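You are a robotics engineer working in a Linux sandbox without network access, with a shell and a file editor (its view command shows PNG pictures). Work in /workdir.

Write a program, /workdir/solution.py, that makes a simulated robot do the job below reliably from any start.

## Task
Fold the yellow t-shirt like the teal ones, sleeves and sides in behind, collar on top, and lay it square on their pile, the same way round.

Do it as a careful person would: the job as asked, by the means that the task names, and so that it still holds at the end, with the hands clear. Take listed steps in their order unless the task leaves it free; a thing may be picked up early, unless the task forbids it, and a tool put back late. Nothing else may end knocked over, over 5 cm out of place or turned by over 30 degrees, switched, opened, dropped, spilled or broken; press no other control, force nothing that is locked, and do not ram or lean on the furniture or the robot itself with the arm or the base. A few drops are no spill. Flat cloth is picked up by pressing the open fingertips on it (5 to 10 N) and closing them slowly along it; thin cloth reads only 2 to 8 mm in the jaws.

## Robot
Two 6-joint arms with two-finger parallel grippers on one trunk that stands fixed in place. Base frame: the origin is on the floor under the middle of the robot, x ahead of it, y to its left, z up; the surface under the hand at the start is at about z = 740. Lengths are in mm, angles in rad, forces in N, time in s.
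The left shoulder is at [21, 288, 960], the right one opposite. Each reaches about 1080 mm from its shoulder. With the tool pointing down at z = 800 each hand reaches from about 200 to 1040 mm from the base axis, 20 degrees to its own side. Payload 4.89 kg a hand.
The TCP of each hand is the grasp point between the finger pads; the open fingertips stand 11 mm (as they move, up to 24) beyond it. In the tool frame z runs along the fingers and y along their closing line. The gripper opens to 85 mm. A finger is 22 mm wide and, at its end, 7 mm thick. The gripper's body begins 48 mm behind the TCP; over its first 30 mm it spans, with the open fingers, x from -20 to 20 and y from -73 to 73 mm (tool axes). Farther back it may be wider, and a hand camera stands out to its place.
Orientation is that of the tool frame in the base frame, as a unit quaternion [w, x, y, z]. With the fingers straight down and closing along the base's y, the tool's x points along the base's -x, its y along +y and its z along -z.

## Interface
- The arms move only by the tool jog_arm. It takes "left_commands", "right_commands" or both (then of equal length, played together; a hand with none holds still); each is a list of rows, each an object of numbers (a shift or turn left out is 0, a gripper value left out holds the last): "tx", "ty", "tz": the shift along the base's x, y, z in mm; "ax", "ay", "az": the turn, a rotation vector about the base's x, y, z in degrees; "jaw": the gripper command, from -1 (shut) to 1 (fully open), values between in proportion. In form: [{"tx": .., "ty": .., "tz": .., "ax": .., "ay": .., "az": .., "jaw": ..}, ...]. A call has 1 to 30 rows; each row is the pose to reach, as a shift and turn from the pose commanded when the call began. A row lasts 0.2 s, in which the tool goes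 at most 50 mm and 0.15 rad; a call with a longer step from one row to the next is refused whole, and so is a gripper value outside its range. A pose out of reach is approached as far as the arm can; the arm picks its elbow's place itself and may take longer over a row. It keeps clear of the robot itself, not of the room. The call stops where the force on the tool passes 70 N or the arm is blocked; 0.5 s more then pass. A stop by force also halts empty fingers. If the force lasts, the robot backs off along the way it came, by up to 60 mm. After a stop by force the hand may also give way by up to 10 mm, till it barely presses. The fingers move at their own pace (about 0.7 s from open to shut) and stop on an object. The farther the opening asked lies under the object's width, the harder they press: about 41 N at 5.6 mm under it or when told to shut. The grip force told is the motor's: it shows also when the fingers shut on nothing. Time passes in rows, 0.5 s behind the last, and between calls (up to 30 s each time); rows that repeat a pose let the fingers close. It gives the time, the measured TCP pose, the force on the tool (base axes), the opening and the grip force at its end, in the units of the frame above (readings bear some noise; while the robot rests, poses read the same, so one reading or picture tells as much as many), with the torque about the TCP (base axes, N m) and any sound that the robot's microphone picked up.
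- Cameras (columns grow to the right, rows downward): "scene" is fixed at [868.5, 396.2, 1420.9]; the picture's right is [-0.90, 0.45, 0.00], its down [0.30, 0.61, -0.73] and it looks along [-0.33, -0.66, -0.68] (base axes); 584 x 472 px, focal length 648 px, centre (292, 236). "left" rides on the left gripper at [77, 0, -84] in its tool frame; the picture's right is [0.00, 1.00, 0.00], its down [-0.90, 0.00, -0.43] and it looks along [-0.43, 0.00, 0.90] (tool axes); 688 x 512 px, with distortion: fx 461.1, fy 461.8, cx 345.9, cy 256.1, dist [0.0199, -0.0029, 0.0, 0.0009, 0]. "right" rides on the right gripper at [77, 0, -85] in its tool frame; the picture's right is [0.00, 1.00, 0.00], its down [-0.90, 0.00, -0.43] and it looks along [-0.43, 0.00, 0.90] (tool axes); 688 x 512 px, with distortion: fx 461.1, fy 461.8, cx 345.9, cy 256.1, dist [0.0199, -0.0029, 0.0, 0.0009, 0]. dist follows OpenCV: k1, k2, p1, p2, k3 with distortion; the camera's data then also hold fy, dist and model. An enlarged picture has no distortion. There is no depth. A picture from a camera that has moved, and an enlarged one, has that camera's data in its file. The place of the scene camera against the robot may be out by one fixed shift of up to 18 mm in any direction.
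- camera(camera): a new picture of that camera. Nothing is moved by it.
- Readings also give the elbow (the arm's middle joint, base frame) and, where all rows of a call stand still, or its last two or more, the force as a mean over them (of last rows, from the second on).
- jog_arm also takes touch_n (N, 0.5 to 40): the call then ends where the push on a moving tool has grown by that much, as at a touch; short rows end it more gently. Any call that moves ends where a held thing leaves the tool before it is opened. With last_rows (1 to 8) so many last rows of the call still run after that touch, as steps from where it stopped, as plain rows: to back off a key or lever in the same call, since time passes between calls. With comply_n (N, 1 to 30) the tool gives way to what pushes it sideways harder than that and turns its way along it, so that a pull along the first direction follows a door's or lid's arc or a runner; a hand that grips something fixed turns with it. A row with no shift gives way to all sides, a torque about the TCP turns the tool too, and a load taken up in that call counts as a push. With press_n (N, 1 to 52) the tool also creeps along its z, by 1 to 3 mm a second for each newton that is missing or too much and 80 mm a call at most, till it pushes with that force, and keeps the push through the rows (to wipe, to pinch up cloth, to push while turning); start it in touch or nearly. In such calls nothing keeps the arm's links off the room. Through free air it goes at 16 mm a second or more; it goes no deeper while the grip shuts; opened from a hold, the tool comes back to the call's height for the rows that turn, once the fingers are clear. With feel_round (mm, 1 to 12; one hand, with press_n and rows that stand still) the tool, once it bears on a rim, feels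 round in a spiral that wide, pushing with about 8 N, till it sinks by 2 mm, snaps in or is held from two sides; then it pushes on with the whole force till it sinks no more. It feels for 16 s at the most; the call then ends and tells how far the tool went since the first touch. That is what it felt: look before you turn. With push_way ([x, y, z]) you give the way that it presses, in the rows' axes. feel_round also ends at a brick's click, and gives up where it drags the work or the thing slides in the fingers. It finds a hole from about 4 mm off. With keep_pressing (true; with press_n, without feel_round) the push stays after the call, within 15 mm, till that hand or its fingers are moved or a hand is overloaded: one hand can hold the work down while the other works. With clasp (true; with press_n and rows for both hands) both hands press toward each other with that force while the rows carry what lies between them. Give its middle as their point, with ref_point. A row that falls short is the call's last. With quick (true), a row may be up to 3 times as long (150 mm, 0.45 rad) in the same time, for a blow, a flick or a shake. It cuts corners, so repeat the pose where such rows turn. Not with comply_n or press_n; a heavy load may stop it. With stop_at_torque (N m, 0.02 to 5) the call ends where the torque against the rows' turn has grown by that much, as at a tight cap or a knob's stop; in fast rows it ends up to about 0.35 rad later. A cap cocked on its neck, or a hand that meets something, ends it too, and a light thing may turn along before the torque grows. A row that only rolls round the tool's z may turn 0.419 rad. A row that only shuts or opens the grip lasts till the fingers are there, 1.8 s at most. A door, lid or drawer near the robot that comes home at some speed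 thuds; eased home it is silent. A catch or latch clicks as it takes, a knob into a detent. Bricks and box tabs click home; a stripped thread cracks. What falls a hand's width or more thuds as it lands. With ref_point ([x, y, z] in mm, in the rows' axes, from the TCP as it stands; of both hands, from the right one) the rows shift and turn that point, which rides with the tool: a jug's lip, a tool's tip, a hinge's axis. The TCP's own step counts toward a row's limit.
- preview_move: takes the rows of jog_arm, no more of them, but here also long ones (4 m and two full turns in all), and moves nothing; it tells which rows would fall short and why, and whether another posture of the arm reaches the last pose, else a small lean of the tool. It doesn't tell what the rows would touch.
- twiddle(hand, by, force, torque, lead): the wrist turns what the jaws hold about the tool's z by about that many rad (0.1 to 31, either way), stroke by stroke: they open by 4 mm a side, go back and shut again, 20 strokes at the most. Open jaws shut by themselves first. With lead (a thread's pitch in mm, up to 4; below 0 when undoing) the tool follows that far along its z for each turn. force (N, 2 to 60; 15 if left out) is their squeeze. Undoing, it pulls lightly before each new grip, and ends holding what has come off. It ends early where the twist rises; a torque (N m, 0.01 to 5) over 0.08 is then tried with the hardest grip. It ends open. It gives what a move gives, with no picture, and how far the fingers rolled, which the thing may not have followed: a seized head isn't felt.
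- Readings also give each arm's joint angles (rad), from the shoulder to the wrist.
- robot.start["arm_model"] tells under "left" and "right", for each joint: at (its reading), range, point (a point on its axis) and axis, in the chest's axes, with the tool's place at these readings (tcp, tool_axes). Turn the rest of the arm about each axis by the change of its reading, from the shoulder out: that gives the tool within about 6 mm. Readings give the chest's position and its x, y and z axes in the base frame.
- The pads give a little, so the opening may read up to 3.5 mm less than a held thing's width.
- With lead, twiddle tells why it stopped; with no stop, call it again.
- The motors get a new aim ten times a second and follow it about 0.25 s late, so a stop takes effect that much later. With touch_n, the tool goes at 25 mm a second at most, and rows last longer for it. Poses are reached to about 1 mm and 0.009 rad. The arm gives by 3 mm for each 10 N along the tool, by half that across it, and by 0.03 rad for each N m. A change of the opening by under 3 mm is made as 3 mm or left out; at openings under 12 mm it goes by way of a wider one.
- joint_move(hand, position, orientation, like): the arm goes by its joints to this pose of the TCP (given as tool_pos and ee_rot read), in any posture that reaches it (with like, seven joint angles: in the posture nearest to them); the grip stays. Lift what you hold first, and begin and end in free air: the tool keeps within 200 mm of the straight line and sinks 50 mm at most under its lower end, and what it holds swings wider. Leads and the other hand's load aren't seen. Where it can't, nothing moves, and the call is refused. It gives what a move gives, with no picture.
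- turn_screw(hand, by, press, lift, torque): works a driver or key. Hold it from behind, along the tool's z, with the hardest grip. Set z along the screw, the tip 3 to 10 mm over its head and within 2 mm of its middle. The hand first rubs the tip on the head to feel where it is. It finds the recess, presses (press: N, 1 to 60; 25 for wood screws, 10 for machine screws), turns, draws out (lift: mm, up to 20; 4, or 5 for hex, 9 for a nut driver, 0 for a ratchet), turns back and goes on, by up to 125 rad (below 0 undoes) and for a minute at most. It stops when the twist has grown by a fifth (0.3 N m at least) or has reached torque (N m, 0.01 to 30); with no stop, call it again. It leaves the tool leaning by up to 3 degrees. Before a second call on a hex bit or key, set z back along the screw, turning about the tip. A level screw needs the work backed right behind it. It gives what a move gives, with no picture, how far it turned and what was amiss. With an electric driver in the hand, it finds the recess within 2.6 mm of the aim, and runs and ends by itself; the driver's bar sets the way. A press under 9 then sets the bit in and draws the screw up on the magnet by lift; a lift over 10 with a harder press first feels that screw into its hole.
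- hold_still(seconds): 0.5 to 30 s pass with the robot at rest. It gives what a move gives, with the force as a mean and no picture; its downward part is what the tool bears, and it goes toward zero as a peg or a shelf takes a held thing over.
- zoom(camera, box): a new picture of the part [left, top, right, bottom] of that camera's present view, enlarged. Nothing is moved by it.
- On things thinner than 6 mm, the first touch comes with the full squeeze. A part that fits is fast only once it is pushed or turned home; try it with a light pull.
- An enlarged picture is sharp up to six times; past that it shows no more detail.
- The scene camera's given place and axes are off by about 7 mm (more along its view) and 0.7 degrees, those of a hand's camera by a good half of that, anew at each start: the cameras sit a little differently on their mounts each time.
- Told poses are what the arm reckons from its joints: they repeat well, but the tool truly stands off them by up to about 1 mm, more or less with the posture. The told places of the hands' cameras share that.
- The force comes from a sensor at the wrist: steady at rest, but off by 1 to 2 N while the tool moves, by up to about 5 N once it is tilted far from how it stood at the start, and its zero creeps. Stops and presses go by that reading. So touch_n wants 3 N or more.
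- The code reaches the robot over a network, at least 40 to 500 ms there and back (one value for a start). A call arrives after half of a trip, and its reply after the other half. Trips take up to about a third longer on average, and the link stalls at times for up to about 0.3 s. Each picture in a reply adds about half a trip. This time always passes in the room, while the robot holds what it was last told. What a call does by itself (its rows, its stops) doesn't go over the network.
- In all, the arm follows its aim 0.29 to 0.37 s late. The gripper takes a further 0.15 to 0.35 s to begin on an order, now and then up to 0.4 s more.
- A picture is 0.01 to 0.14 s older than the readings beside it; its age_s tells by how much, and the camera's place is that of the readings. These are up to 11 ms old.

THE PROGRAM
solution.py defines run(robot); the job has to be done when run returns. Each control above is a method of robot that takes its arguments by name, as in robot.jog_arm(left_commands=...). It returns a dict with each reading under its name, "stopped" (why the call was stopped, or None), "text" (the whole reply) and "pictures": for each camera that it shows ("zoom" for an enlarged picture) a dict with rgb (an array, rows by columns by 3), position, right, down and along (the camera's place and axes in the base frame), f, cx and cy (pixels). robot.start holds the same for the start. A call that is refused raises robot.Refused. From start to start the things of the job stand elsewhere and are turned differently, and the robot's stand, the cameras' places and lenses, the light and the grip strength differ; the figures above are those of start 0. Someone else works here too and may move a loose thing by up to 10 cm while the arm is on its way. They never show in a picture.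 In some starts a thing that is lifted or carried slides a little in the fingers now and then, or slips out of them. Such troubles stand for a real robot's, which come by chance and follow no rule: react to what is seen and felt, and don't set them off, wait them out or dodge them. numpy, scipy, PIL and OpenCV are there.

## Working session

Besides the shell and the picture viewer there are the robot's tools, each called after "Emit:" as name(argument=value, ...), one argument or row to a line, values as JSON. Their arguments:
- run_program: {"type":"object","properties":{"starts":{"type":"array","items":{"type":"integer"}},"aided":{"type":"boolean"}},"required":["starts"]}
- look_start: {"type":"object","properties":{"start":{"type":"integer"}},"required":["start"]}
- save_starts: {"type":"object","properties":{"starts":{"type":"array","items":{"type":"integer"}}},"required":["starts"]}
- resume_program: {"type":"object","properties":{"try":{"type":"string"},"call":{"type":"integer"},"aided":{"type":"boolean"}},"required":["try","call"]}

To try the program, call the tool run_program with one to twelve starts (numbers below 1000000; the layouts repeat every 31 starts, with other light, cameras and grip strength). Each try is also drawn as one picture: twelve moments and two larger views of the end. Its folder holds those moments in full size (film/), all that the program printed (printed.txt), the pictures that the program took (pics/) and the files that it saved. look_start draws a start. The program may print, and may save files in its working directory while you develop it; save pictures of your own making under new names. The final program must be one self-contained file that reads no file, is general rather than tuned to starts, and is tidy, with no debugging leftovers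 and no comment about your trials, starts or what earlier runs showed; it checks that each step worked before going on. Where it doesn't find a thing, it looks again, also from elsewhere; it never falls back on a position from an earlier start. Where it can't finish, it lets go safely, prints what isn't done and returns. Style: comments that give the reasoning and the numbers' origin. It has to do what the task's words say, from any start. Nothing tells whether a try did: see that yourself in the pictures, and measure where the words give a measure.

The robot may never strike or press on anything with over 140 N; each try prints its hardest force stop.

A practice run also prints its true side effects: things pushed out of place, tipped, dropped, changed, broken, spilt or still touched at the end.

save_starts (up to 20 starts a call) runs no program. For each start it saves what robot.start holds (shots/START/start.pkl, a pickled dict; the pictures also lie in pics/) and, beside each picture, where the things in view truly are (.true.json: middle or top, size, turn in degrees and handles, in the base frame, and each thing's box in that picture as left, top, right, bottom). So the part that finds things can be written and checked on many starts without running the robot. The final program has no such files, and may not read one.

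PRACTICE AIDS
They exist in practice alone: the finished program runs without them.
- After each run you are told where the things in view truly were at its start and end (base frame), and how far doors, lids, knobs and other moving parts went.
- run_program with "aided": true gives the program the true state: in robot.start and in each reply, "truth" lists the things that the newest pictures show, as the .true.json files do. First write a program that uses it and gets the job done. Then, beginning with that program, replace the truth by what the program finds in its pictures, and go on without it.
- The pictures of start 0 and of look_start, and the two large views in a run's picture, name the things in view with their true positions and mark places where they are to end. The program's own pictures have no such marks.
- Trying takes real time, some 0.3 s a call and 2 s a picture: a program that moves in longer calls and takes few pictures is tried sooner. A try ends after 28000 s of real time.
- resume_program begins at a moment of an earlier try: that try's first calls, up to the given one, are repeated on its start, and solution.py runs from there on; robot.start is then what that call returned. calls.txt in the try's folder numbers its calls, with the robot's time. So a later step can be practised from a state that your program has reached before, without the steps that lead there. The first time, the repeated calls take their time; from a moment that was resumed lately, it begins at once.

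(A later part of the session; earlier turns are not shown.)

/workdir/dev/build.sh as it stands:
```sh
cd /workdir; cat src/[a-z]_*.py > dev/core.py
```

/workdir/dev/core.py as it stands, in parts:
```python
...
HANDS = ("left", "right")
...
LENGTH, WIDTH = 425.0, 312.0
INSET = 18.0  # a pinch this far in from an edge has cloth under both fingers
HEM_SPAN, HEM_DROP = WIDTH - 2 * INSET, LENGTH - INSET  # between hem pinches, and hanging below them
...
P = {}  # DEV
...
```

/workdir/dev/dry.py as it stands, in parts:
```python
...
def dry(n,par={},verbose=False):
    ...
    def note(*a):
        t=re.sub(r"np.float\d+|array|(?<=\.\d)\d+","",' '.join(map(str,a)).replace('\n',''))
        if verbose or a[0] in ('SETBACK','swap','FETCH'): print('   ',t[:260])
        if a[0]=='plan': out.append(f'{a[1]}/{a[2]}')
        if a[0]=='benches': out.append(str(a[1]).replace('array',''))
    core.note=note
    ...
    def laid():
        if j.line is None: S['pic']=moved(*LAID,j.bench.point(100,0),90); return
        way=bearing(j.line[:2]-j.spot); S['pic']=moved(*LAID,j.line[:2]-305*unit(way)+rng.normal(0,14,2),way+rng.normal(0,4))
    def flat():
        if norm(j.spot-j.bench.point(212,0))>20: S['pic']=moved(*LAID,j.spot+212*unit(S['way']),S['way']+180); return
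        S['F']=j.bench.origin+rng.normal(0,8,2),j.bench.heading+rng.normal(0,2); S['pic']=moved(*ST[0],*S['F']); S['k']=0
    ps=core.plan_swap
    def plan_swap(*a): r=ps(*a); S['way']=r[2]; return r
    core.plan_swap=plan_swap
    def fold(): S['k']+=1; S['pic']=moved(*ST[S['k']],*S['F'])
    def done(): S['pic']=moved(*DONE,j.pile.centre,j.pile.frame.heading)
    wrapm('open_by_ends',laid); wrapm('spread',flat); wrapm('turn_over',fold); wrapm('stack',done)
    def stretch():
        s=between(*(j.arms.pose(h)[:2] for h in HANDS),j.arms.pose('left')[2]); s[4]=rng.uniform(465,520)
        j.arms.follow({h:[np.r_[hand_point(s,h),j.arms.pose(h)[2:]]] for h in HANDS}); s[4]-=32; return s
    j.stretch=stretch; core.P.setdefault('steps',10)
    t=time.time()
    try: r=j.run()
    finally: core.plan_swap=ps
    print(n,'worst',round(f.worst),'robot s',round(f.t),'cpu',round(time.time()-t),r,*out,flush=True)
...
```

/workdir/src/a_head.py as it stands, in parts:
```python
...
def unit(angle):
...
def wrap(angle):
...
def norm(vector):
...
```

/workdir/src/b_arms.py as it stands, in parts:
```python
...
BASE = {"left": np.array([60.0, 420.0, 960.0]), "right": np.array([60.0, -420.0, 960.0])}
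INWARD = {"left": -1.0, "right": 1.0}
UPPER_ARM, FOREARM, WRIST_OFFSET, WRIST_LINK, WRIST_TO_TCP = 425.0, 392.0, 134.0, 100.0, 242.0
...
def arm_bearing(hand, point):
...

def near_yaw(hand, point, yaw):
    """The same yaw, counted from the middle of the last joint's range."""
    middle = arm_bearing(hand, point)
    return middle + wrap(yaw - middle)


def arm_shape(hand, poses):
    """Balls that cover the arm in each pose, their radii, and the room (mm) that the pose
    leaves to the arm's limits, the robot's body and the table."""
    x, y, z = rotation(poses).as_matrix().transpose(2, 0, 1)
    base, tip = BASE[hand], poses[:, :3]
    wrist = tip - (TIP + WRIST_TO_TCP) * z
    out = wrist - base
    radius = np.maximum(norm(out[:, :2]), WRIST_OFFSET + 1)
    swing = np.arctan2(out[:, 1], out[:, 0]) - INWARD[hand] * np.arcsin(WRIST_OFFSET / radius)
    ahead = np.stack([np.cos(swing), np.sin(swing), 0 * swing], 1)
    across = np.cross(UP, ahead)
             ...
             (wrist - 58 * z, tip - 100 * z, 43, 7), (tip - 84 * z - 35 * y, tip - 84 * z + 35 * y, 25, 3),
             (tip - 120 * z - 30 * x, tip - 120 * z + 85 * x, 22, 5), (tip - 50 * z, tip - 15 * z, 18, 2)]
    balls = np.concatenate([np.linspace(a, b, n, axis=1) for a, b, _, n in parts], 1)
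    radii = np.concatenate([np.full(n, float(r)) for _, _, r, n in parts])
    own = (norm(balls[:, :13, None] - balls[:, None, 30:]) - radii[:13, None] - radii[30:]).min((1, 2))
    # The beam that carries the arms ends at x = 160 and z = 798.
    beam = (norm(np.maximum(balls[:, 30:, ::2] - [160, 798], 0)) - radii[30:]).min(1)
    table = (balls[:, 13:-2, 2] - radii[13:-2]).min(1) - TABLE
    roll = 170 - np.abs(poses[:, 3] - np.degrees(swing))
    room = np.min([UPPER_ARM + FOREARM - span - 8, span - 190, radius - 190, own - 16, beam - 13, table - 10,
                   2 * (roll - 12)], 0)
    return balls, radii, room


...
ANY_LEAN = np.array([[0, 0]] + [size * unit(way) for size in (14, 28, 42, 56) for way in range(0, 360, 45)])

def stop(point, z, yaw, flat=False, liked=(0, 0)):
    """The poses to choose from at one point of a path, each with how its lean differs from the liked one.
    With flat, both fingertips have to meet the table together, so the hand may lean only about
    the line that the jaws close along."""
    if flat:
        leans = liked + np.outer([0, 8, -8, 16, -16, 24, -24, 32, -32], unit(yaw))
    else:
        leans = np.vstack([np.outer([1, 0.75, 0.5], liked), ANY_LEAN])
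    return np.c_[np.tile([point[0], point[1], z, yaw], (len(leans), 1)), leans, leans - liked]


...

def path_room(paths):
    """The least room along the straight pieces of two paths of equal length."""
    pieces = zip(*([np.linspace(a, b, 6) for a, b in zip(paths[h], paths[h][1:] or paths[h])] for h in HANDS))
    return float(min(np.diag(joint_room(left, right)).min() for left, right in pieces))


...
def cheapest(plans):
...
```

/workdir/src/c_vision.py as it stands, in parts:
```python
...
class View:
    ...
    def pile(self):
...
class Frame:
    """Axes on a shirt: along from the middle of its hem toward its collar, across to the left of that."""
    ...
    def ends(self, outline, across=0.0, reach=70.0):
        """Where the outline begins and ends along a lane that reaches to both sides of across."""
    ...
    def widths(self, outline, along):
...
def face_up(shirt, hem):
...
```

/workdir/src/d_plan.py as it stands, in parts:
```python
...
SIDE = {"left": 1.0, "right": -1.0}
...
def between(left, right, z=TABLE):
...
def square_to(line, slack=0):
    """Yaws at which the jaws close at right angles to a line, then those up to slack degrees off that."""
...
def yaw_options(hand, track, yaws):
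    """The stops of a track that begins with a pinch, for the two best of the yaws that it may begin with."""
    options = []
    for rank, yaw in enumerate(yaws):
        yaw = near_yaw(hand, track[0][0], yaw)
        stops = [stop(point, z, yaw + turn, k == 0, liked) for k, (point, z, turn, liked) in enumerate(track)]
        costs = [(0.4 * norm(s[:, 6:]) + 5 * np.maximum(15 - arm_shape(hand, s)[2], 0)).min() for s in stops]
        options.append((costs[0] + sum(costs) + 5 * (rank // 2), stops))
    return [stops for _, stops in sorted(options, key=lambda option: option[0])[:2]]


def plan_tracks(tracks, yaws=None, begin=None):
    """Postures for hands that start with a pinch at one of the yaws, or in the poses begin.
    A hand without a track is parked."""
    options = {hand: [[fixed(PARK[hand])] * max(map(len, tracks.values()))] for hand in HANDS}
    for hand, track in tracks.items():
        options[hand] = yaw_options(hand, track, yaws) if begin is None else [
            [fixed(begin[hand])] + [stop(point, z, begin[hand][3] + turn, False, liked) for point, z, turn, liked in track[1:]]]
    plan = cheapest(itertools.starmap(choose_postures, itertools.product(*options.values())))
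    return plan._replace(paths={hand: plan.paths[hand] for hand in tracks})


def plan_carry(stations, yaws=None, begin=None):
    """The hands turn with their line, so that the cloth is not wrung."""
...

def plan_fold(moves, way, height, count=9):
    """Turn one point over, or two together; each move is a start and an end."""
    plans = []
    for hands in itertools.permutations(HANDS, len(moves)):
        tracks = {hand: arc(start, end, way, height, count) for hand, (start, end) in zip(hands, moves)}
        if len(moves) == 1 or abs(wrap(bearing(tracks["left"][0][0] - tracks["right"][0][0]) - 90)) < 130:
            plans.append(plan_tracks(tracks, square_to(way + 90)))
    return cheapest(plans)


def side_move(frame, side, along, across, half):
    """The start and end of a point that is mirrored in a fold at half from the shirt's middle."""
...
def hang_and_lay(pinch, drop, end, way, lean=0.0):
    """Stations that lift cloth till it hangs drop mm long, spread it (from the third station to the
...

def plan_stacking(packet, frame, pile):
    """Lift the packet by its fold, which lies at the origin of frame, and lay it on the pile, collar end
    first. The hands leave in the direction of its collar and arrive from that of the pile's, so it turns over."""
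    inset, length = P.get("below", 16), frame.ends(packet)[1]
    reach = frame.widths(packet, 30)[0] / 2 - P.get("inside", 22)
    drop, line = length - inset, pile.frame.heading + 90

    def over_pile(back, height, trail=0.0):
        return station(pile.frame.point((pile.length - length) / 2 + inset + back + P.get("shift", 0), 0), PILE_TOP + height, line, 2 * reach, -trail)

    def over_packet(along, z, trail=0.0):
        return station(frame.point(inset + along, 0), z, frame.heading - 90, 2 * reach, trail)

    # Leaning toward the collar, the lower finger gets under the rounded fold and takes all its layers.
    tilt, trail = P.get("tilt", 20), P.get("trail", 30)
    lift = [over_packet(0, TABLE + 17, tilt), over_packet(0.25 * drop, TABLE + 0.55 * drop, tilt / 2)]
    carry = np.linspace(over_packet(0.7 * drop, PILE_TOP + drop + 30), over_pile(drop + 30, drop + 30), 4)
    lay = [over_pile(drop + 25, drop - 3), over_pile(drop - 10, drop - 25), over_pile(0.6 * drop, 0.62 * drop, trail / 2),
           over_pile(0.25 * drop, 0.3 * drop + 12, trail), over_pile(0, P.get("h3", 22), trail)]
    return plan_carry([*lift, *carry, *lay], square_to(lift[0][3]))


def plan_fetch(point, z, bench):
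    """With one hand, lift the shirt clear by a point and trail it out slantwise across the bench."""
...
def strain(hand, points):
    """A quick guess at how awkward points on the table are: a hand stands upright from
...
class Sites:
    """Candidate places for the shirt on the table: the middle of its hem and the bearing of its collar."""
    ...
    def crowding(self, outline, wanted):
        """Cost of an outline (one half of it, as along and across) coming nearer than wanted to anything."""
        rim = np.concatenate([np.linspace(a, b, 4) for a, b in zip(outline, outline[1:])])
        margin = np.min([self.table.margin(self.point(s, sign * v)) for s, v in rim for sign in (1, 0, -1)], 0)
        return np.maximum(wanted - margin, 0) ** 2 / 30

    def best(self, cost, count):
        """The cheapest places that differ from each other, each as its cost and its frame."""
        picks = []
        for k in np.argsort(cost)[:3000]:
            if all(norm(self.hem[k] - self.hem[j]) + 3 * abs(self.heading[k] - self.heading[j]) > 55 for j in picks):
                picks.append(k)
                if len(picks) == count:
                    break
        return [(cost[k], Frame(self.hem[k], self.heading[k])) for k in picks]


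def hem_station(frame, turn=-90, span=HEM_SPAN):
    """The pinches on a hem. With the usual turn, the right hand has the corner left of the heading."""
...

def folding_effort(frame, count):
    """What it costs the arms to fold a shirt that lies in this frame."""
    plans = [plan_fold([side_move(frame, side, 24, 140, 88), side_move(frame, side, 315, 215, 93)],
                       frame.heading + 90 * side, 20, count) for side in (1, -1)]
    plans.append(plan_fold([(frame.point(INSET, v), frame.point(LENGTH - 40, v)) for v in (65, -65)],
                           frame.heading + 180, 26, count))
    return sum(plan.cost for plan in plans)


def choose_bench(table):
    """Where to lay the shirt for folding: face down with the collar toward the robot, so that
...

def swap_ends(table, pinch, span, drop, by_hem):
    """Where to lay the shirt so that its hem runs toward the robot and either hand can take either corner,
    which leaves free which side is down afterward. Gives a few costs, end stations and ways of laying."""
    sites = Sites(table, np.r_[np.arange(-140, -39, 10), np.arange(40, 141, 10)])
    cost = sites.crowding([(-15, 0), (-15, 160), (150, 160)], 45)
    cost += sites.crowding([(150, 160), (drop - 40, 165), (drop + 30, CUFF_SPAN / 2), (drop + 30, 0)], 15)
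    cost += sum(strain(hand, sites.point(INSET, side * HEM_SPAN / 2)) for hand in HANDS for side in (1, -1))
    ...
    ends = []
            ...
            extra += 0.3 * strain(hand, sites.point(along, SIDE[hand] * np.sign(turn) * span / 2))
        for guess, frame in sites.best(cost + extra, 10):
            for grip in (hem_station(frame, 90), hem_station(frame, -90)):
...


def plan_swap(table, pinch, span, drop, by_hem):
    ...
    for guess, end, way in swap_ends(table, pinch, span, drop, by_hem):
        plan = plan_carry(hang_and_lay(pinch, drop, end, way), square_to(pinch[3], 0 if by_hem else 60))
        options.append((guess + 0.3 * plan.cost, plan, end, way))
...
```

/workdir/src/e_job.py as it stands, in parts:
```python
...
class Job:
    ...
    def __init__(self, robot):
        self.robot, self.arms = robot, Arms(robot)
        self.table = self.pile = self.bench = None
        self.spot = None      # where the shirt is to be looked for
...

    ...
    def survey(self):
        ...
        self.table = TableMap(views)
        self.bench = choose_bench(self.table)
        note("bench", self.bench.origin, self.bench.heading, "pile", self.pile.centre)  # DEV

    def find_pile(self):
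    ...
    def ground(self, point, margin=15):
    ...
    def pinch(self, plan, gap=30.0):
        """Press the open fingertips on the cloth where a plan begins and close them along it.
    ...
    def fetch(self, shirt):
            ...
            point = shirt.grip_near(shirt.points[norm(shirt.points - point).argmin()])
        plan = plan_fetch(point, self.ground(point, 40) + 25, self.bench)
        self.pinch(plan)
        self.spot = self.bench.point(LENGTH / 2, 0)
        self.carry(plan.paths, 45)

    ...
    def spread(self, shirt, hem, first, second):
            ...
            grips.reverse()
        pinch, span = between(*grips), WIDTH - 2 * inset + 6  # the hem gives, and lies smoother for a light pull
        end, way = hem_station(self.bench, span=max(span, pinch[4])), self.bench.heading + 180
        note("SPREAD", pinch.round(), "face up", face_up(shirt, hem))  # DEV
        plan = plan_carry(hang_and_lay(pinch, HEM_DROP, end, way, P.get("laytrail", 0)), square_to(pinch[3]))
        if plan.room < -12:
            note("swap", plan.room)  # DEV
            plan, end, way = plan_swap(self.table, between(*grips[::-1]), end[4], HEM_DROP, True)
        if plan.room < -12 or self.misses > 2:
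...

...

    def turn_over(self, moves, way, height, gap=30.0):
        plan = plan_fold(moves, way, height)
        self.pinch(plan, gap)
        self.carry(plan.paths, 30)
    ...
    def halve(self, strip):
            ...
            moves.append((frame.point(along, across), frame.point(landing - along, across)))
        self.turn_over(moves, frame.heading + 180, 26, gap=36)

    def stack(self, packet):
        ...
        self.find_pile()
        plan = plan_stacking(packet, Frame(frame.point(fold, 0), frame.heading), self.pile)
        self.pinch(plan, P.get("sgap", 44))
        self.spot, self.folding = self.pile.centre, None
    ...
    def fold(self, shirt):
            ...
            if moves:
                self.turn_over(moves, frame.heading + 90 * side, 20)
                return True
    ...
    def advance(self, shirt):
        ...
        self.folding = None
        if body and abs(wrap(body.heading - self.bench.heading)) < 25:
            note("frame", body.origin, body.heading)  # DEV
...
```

View /tmp/a.png

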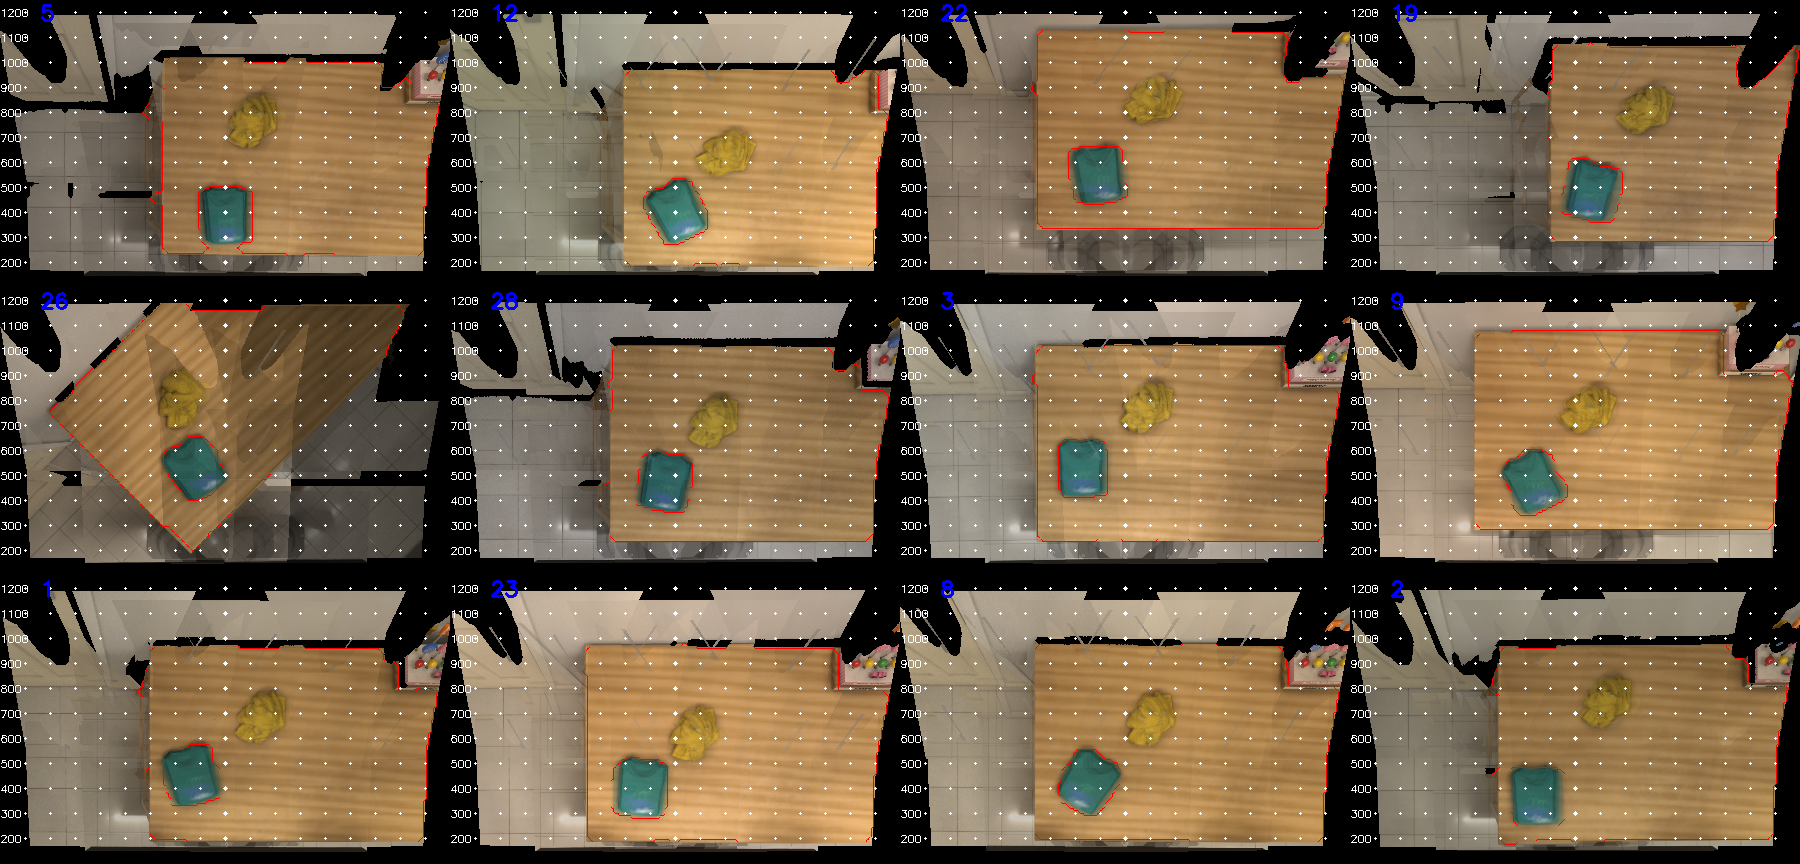

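```bash
cd /workdir; python - <<'E'
s=open('src/b_arms.py').read()
s=s.replace('''def near_yaw(hand, point, yaw):
    """The same yaw, counted from the middle of the last joint's range."""
    middle = arm_bearing(hand, point)
    return middle + wrap(yaw - middle)
''','''def middle_yaw(hand, point):
    """The yaw at which the last joint stands in the middle of its range: the bearing of the arm's plane."""
    radius = max(norm(point[:2] - BASE[hand][:2]), WRIST_OFFSET)
    return arm_bearing(hand, point) - INWARD[hand] * np.degrees(np.arcsin(WRIST_OFFSET / radius))


def near_yaw(hand, point, yaw):
    """The same yaw, counted from that middle."""
    middle = middle_yaw(hand, point)
    return middle + wrap(yaw - middle)
''')
s=s.replace('''    roll = 170 - np.abs(poses[:, 3] - np.degrees(swing))
    room = np.min([UPPER_ARM + FOREARM - span - 8, span - 190, radius - 190, own - 16, beam - 13, table - 10,
                   2 * (roll - 12)], 0)''','''    # The table is 790 mm deep and may begin 190 mm ahead, with a wall behind it.
    wall = np.maximum(960, tip[:, 0] + 125) - (balls[:, :, 0] + radii).max(1)
    roll = 170 - np.abs(poses[:, 3] - np.degrees(swing))
    room = np.min([UPPER_ARM + FOREARM - span - 8, span - 190, radius - 190, own - 16, beam - 13, table - 10, wall,
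                   2 * (roll - 12)], 0)''')
s=s.replace("leaves to the arm's limits, the robot's body and the table.","leaves to the arm's limits, the robot's body, the table and the wall.")
a=s.index('def stop('); b=s.index('def path_room')
s=s[:a]+'''def stop(hand, point, z, yaw, flat, liked):
    """The poses to choose from at one point of a path, each with how its lean and yaw differ from the liked
    ones. With flat, both fingertips have to meet the cloth together, so the hand may lean only about the
    line that the jaws close along. Else the yaw yields to the last joint's range; cloth bears a twist."""
    twist = 0.0
    if flat:
        leans = liked + np.outer([0, 8, -8, 16, -16, 24, -24, 32, -32, 40, -40], unit(yaw))
    else:
        leans = np.vstack([np.outer([1, 0.75, 0.5], liked), ANY_LEAN])
        turned = yaw - middle_yaw(hand, point)
        twist = np.clip(turned, -145, 145) - turned
    return np.c_[np.tile([point[0], point[1], z, yaw + twist], (len(leans), 1)), leans, leans - liked,
                 np.full(len(leans), twist)]


def fixed(pose):
    return np.r_[pose, 0, 0, 0][None]


'''+s[b:]
open('src/b_arms.py','w').write(s)

s=open('src/d_plan.py').read()
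s=s.replace("stops = [stop(point, z, yaw + turn, k == 0, liked)","stops = [stop(hand, point, z, yaw + turn, k == 0, liked)")
s=s.replace('''        options[hand] = yaw_options(hand, track, yaws) if begin is None else [
            [fixed(begin[hand])] + [stop(point, z, begin[hand][3] + turn, False, liked) for point, z, turn, liked in track[1:]]]
''','''        if begin is None:
            options[hand] = yaw_options(hand, track, yaws)
        else:
            options[hand] = [[fixed(begin[hand])] + [stop(hand, point, z, begin[hand][3] + turn, False, liked)
                                                     for point, z, turn, liked in track[1:]]]
''')
s=s.replace("options.append((costs[0] + sum(costs) + 5 * (rank // 2), stops))","options.append((costs[0] + sum(costs) + 25 * ((rank + 2) // 4), stops))")
s=s.replace("def plan_fold(moves, way, height, count=9):","def plan_fold(moves, way, height, slack, count=9):").replace("plan_tracks(tracks, square_to(way + 90))","plan_tracks(tracks, square_to(way + 90, slack))")
s=s.replace('''def plan_stacking(packet, frame, pile):''','''def plan_stacking(frame, length, width, pile):''')
s=s.replace('''    inset, length = P.get("below", 16), frame.ends(packet)[1]
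    reach = frame.widths(packet, 30)[0] / 2 - P.get("inside", 22)
''','''    inset, reach = P.get("below", 16), width / 2 - P.get("inside", 22)
''')
s=s.replace("return np.maximum(wanted - margin, 0) ** 2 / 30","return np.maximum(wanted - margin, 0) ** 2 / 30 + 25 * np.maximum(-margin, 0)")
s=s.replace('''    def best(self, cost, count):
        """The cheapest places that differ from each other, each as its cost and its frame."""
        picks = []
        for k in np.argsort(cost)[:3000]:
            if all(norm(self.hem[k] - self.hem[j]) + 3 * abs(self.heading[k] - self.heading[j]) > 55 for j in picks):
                picks.append(k)
                if len(picks) == count:
                    break
        return [(cost[k], Frame(self.hem[k], self.heading[k])) for k in picks]
''','''    def best(self, cost, count, apart):
        """The cheapest places that differ from each other (a degree counts 3 mm), each as its cost and its frame."""
        picks = []
        for _ in range(count):
            k = cost.argmin()
            picks.append((cost[k], Frame(self.hem[k], self.heading[k])))
            cost = np.where(norm(self.hem - self.hem[k]) + 3 * np.abs(self.heading - self.heading[k]) > apart, cost, np.inf)
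        return picks
''')
a=s.index('def folding_effort'); b=s.index('def swap_ends')
s=s[:a]+'''def folding_effort(frame, pile):
    """What it costs the arms to fold a shirt that lies in this frame and to bring it to the pile."""
    plans = [plan_fold([side_move(frame, side, 24, 140, 88), side_move(frame, side, 315, 215, 93)],
                       frame.heading + 90 * side, 20, 60, 5) for side in (1, -1)]
    plans.append(plan_fold([(frame.point(INSET, v), frame.point(LENGTH - 40, v)) for v in (65, -65)],
                           frame.heading + 180, 26, 30, 5))
    plans.append(plan_stacking(Frame(frame.point(LENGTH - 220, 0), frame.heading), 220, 185, pile))
    note("effort", frame.origin, frame.heading, [(round(p.cost), round(p.room)) for p in plans])  # DEV
    return sum(plan.cost for plan in plans)


def choose_benches(table, pile):
    """A few good places to lay the shirt for folding, each as its cost and its frame. It is to lie face down
    with the collar toward the robot: turning it over then brings the collar to the far side, as on the pile."""
    sites = Sites(table, np.arange(90, 271, 10))
    cost = sites.crowding([(0, 0), (0, 160), (250, 165), (LENGTH - 30, 170), (LENGTH + 10, 70), (LENGTH + 10, 0)], 45)
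    cost += sites.crowding([(260, 215), (330, 240), (385, 175)], 30)
    for hand in HANDS:
        cost += strain(hand, sites.point(INSET, -SIDE[hand] * HEM_SPAN / 2))
        cost += strain(hand, sites.point(LENGTH - 40, -SIDE[hand] * 65))
    for side in (1, -1):
        corner, cuff = sites.point(24, side * 140), sites.point(315, side * 215)
        cost += np.minimum(strain("left", corner) + strain("right", cuff), strain("left", cuff) + strain("right", corner))
    rated = []
    for guess, frame in sites.best(cost + 0.6 * np.abs(sites.heading - 180), 10, 90):
        if not rated or guess < cheapest(rated)[0] + 20:
            rated.append((guess + 0.5 * folding_effort(frame, pile), frame))
    note("benches", *[(round(c), f.origin, f.heading) for c, f in sorted(rated, key=lambda entry: entry[0])[:4]])  # DEV
    return sorted(rated, key=lambda entry: entry[0])[:4]


def plan_benching(benches, pinch, span):
    """The plan, the end station and the way of the best laying by the hem on one of the benches."""
    options = []
    for cost, bench in benches:
        end, way = hem_station(bench, span=span), bench.heading + 180
        if not options or cost < cheapest(options)[0]:
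            plan = plan_carry(hang_and_lay(pinch, HEM_DROP, end, way, P.get("laytrail", 0)), square_to(pinch[3], 30))
            options.append((cost + 0.5 * plan.cost, plan, end, way))
    return cheapest(options)[1:]


'''+s[b:]
s=s.replace("sites.best(cost + extra, 10)","sites.best(cost + extra, 8, 55)")
s=s.replace("square_to(pinch[3], 0 if by_hem else 60)","square_to(pinch[3], 30 if by_hem else 60)")
open('src/d_plan.py','w').write(s)

s=open('src/e_job.py').read()
s=s.replace("self.table = self.pile = self.bench = None","self.table = self.pile = self.benches = None")
s=s.replace('''        self.bench = choose_bench(self.table)
        note("bench", self.bench.origin, self.bench.heading, "pile", self.pile.centre)  # DEV
''','''        self.benches = choose_benches(self.table, self.pile)
''')
s=s.replace('''        plan = plan_fetch(point, self.ground(point, 40) + 25, self.bench)
        self.pinch(plan)
        self.spot = self.bench.point(LENGTH / 2, 0)
''','''        bench = self.benches[0][1]
        plan = plan_fetch(point, self.ground(point, 40) + 25, bench)
        self.pinch(plan)
        self.spot = bench.point(LENGTH / 2, 0)
''')
s=s.replace('''        pinch, span = between(*grips), WIDTH - 2 * inset + 6  # the hem gives, and lies smoother for a light pull
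        end, way = hem_station(self.bench, span=max(span, pinch[4])), self.bench.heading + 180
        note("SPREAD", pinch.round(), "face up", face_up(shirt, hem))  # DEV
        plan = plan_carry(hang_and_lay(pinch, HEM_DROP, end, way, P.get("laytrail", 0)), square_to(pinch[3]))
''','''        pinch = between(*grips)
        span = max(pinch[4], WIDTH - 2 * inset + 6)  # the hem gives, and lies smoother for a light pull
        note("SPREAD", pinch.round(), "face up", face_up(shirt, hem))  # DEV
        plan, end, way = plan_benching(self.benches, pinch, span)
''').replace("between(*grips[::-1]), end[4], HEM_DROP, True)","between(*grips[::-1]), span, HEM_DROP, True)")
s=s.replace('''    def turn_over(self, moves, way, height, gap=30.0):
        plan = plan_fold(moves, way, height)
''','''    def turn_over(self, moves, way, height, slack, gap=30.0):
        plan = plan_fold(moves, way, height, slack)
''').replace("self.turn_over(moves, frame.heading + 180, 26, gap=36)","self.turn_over(moves, frame.heading + 180, 26, 30, gap=36)").replace("self.turn_over(moves, frame.heading + 90 * side, 20)","self.turn_over(moves, frame.heading + 90 * side, 20, 60)")
s=s.replace('''        plan = plan_stacking(packet, Frame(frame.point(fold, 0), frame.heading), self.pile)
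''','''        plan = plan_stacking(Frame(frame.point(fold, 0), frame.heading), frame.ends(packet)[1] - fold,
                             frame.widths(packet, fold + 30)[0], self.pile)
''')
s=s.replace('''        if body and abs(wrap(body.heading - self.bench.heading)) < 25:''','''        if body and any(norm(body.origin - bench.origin) + 3 * abs(wrap(body.heading - bench.heading)) < 90
                        for _, bench in self.benches):''')
open('src/e_job.py','w').write(s)

s=open('dev/dry.py').read()
s=s.replace("j.bench.point(100,0)","j.benches[0][1].point(100,0)")
s=s.replace('''        if norm(j.spot-j.bench.point(212,0))>20: S''','''        B=[b for _,b in j.benches if norm(j.spot-b.point(212,0))<5]
        if not B: S''').replace("S['F']=j.bench.origin+rng.normal(0,8,2),j.bench.heading+rng.normal(0,2);","S['F']=B[0].origin+rng.normal(0,8,2),B[0].heading+rng.normal(0,2); out.append(f'{B[0].origin} {B[0].heading}');")
s=s.replace("out.append(str(a[1]).replace('array',''))","out.append(str([x[0] for x in a[1:]]))").replace("core.P.setdefault('steps',10)","core.P.setdefault('steps',8)")
open('dev/dry.py','w').write(s)
E
sh dev/build.sh; cd /tmp; export OMP_NUM_THREADS=1 OPENBLAS_NUM_THREADS=1; (python /workdir/dev/dry.py "[5,22,26,3]" "{}" v > d0.txt 2>&1 &); timeout 570 python /workdir/dev/dry.py "[12,19,28,1]" "{}" v > d1.txt 2>&1; sleep 25; cat d0.txt d1.txt | grep "effort\|benches\|worst\|LOW\|SETB\|swap\|FETCH\|rror" | cut -c1-230
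```

```text
    effort [720.  60.] 260.0 [(0, 24), (13, 9), (59, 14), (83, 8)]
    effort [740.   0.] 250.0 [(16, 22), (16, 24), (56, 10), (62, 13)]
    effort [700. 120.] 270.0 [(0, 24), (7, 19), (66, 14), (94, 9)]
    effort [960. -20.] 180.0 [(51, 14), (68, 14), (45, 16), (0, 37)]
    effort [720. -60.] 240.0 [(30, 20), (17, 16), (52, 17), (40, 17)]
    effort [ 700. -120.] 230.0 [(29, 16), (26, 24), (55, 14), (34, 23)]
    effort [ 680. -180.] 220.0 [(55, 4), (31, 17), (99, 11), (25, 20)]
    effort [680. -40.] 260.0 [(5, 20), (7, 21), (74, 20), (109, 9)]
    effort [800.  80.] 250.0 [(29, 20), (23, 18), (49, 25), (34, 15)]
    effort [800. -60.] 230.0 [(55, 10), (33, 15), (60, 20), (18, 17)]
    benches (157, ([720.,  60.]), 260.0) (162, ([740.,   0.]), 250.0) (172, ([720., -60.]), 240.0) (181, ([700., 120.]), 270.0)
5 worst 6 robot s 147 cpu 45 [] [157, 162, 172, 181] 83/20 85/20 [720. -60.] 240.0 43/14 30/23 85/15 35/13
    effort [ 800. -260.] 180.0 [(25, 12), (26, 24), (55, 15), (0, 37)]
    effort [600. -40.] 270.0 [(0, 24), (0, 18), (91, 15), (108, 10)]
    effort [ 800. -180.] 190.0 [(41, 16), (29, 18), (28, 15), (0, 37)]
    effort [660. -60.] 260.0 [(2, 14), (7, 24), (75, 14), (107, 11)]
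    effort [ 780. -120.] 200.0 [(35, 19), (31, 18), (38, 12), (0, 37)]
    effort [ 800. -340.] 160.0 [(14, 22), (9, 13), (73, 19), (8, 13)]
    effort [ 720. -100.] 240.0 [(38, 15), (27, 24), (52, 17), (52, 15)]
    effort [780. -80.] 220.0 [(41, 21), (32, 13), (44, 7), (13, 22)]
    effort [ 860. -300.] 170.0 [(29, 11), (28, 23), (77, 5), (11, 23)]
    benches (168, ([ 800., -260.]), 180.0) (170, ([ 800., -180.]), 190.0) (198, ([ 780., -120.]), 200.0) (200, ([ 800., -340.]), 160.0)
22 worst 5 robot s 148 cpu 37 [] [168, 170, 198, 200] 87/12 19/16 [ 800. -260.] 180.0 56/17 33/13 83/14 0/34
    effort [860. 120.] 240.0 [(35, 20), (34, 23), (53, 20), (23, 9)]
    effort [820. 120.] 260.0 [(49, 16), (43, 15), (72, 15), (81, 9)]
    effort [900.  60.] 230.0 [(76, 5), (39, 15), (55, 12), (19, 8)]
    benches (373, ([860., 120.]), 240.0) (459, ([820., 120.]), 260.0) (469, ([900.,  60.]), 230.0)
26 worst 7 robot s 150 cpu 28 [] [373, 459, 469] 103/19 64/17 [860. 120.] 240.0 60/24 38/15 96/15 24/8
    effort [ 780. -180.] 180.0 [(14, 22), (12, 11), (29, 26), (4, 20)]
    effort [ 760. -240.] 170.0 [(0, 21), (0, 18), (32, 24), (4, 20)]
    effort [ 760. -120.] 190.0 [(20, 20), (22, 17), (36, 18), (4, 20)]
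    effort [ 740. -300.] 160.0 [(0, 24), (0, 24), (49, 13), (4, 20)]
    effort [620. -20.] 250.0 [(0, 23), (5, 24), (56, 10), (67, 8)]
    effort [560.   0.] 260.0 [(16, 24), (11, 14), (62, 10), (98, 10)]
    effort [640. -80.] 240.0 [(12, 16), (11, 16), (60, 11), (57, 12)]
    effort [800. -60.] 200.0 [(35, 24), (27, 18), (23, 22), (4, 20)]
    effort [500.  20.] 270.0 [(16, 19), (28, 24), (68, 12), (98, 9)]
    benches (41, ([ 760., -240.]), 170.0) (52, ([ 780., -180.]), 180.0) (66, ([ 760., -120.]), 190.0) (69, ([ 740., -300.]), 160.0)
3 worst 11 robot s 140 cpu 41 [] [41, 52, 66, 69] 51/16 0/41 [ 760. -240.] 170.0 0/24 0/24 45/15 4/21
    effort [740.  20.] 250.0 [(16, 24), (16, 24), (56, 10), (58, 13)]
    effort [760. -40.] 240.0 [(31, 14), (27, 24), (52, 17), (45, 21)]
    effort [ 680. -140.] 230.0 [(31, 18), (31, 12), (65, 11), (47, 13)]
    effort [740. 100.] 260.0 [(0, 24), (13, 36), (47, 15), (74, 12)]
    effort [ 660. -200.] 220.0 [(71, 25), (43, 16), (108, 17), (36, 16)]
    effort [ 600. -220.] 230.0 [(76, 15), (64, 24), (85, 6), (92, 14)]
    effort [700. -80.] 250.0 [(22, 15), (16, 18), (62, 15), (108, 6)]
    effort [720. 160.] 270.0 [(7, 14), (9, 16), (51, 14), (94, 13)]
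    effort [700.  40.] 270.0 [(0, 24), (10, 13), (73, 16), (112, 14)]
    effort [ 760. -120.] 220.0 [(46, 12), (33, 16), (67, 14), (18, 17)]
    benches (172, ([740.,  20.]), 250.0) (187, ([740., 100.]), 260.0) (188, ([760., -40.]), 240.0) (203, ([ 680., -140.]), 230.0)
12 worst 4 robot s 146 cpu 43 [] [172, 187, 188, 203] 75/18 89/15 [740.  20.] 250.0 29/18 23/22 88/15 53/17
    effort [800. -20.] 250.0 [(38, 24), (37, 27), (58, 15), (79, 14)]
    effort [820. -80.] 240.0 [(99, 0), (48, 24), (52, 17), (61, 19)]
    effort [ 740. -260.] 210.0 [(1360, -39), (63, 24), (78, 18), (19, 26)]
    effort [ 780. -180.] 230.0 [(1075, -31), (50, 15), (50, 12), (59, 18)]
    effort [780.  60.] 270.0 [(43, 14), (43, 20), (90, 15), (110, 3)]
    effort [840.  40.] 260.0 [(54, 15), (56, 15), (91, 20), (106, 5)]
    effort [780. -80.] 260.0 [(46, 10), (52, 17), (110, 12), (128, 5)]
    effort [ 760. -140.] 250.0 [(73, 5), (45, 24), (102, 20), (126, 6)]
    benches (391, ([800., -20.]), 250.0) (448, ([820., -80.]), 240.0) (492, ([780.,  60.]), 270.0) (550, ([840.,  40.]), 260.0)
   LOW -7 ['advance', 'g', 'open_by_ends', 'follow'] 7 9 [([675, -176, 1054, -21, 2, -2], -7), ([810, -343, 1054, -51, 12, 0], 115)]
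   LOW -22 ['advance', 'g', 'open_by_ends', 'follow'] 8 9 [([655, -175, 1090, -18, 0, 0], -22), ([801, -335, 1090, -48, 14, 0], 129)]
19 worst -22 robot s 152 cpu 29 [] [391, 448, 492, 550] 160/18 145/16 [800. -20.] 250.0 60/15 44/15 100/11 86/11
    effort [ 540. -100.] 260.0 [(23, 11), (28, 24), (79, 13), (112, 5)]
    effort [ 600. -140.] 250.0 [(24, 14), (36, 15), (90, 9), (110, 6)]
    effort [480. -80.] 270.0 [(27, 15), (37, 13), (86, 21), (113, 3)]
    effort [780. -20.] 240.0 [(35, 17), (27, 24), (65, 16), (30, 17)]
    effort [ 700. -180.] 220.0 [(41, 15), (33, 17), (82, 19), (23, 20)]
    effort [ 720. -120.] 230.0 [(38, 21), (26, 24), (55, 14), (33, 23)]
    effort [ 740. -240.] 190.0 [(38, 24), (34, 18), (75, -1), (0, 33)]
    effort [ 640. -200.] 230.0 [(69, 21), (48, 24), (72, 11), (63, 13)]
    effort [800.  40.] 250.0 [(36, 18), (30, 14), (56, 10), (41, 16)]
    effort [ 760. -160.] 210.0 [(69, 5), (41, 17), (53, 17), (5, 12)]
    benches (230, ([ 720., -120.]), 230.0) (231, ([780., -20.]), 240.0) (238, ([ 540., -100.]), 260.0) (239, ([ 740., -240.]), 190.0)
28 worst 0 robot s 147 cpu 39 [] [230, 231, 238, 239] 43/17 19/16 [ 740. -240.] 190.0 56/13 29/12 77/12 0/31
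    effort [ 580. -100.] 240.0 [(35, 15), (26, 12), (77, 15), (66, 14)]
    effort [ 800. -260.] 170.0 [(14, 10), (10, 22), (50, 11), (2, 14)]
    effort [640. -80.] 230.0 [(7, 18), (11, 24), (88, 15), (28, 14)]
    effort [500. -40.] 260.0 [(30, 21), (28, 19), (73, 14), (89, 11)]
    effort [700. -40.] 220.0 [(12, 10), (9, 13), (54, 23), (6, 12)]
    effort [ 740. -320.] 160.0 [(0, 24), (0, 20), (41, 10), (2, 14)]
    effort [440. -20.] 270.0 [(32, 18), (36, 11), (75, 17), (91, 10)]
    effort [660. -40.] 250.0 [(0, 21), (7, 17), (56, 14), (79, 14)]
    effort [ 740. -100.] 200.0 [(22, 23), (17, 18), (47, 10), (2, 14)]
    effort [ 840. -200.] 180.0 [(32, 19), (22, 20), (32, 17), (2, 14)]
    benches (83, ([ 740., -320.]), 160.0) (91, ([ 800., -260.]), 170.0) (100, ([700., -40.]), 220.0) (112, ([ 740., -100.]), 200.0)
1 worst 9 robot s 142 cpu 38 [] [83, 91, 100, 112] 43/17 34/20 [ 740. -320.] 160.0 0/24 0/24 58/12 4/21
```

```bash
cd /workdir; ls; wc -l src/*.py; cat dev/mk.sh dev/build.sh
```

```text
dev
pics
runs
shots
solution.py
src
src_old016
start0
   73 src/a_head.py
  260 src/b_arms.py
  269 src/c_vision.py
  251 src/d_plan.py
  336 src/e_job.py
 1189 total
# mk.sh 'VARIANTS dict' : dev solution with parameters per start (int key) or per run prefix (str key)
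cd /workdir; sh dev/build.sh; cp dev/core.py solution.py
cat >> solution.py <<X


def run(robot):
    import os, re, traceback
    prefix, n = re.search(r'(\d+)_start(\d+)', os.getcwd()).groups()
    V = $1
    P.update(V.get('all', {})); P.update(V.get(int(n), {})); P.update(V.get(prefix, {}))
    note(P)
    try:
        Job(robot).run()
    except Exception:
        note(traceback.format_exc().replace('\n', ' | '))
X
cd /workdir; cat src/[a-z]_*.py > dev/core.py
```

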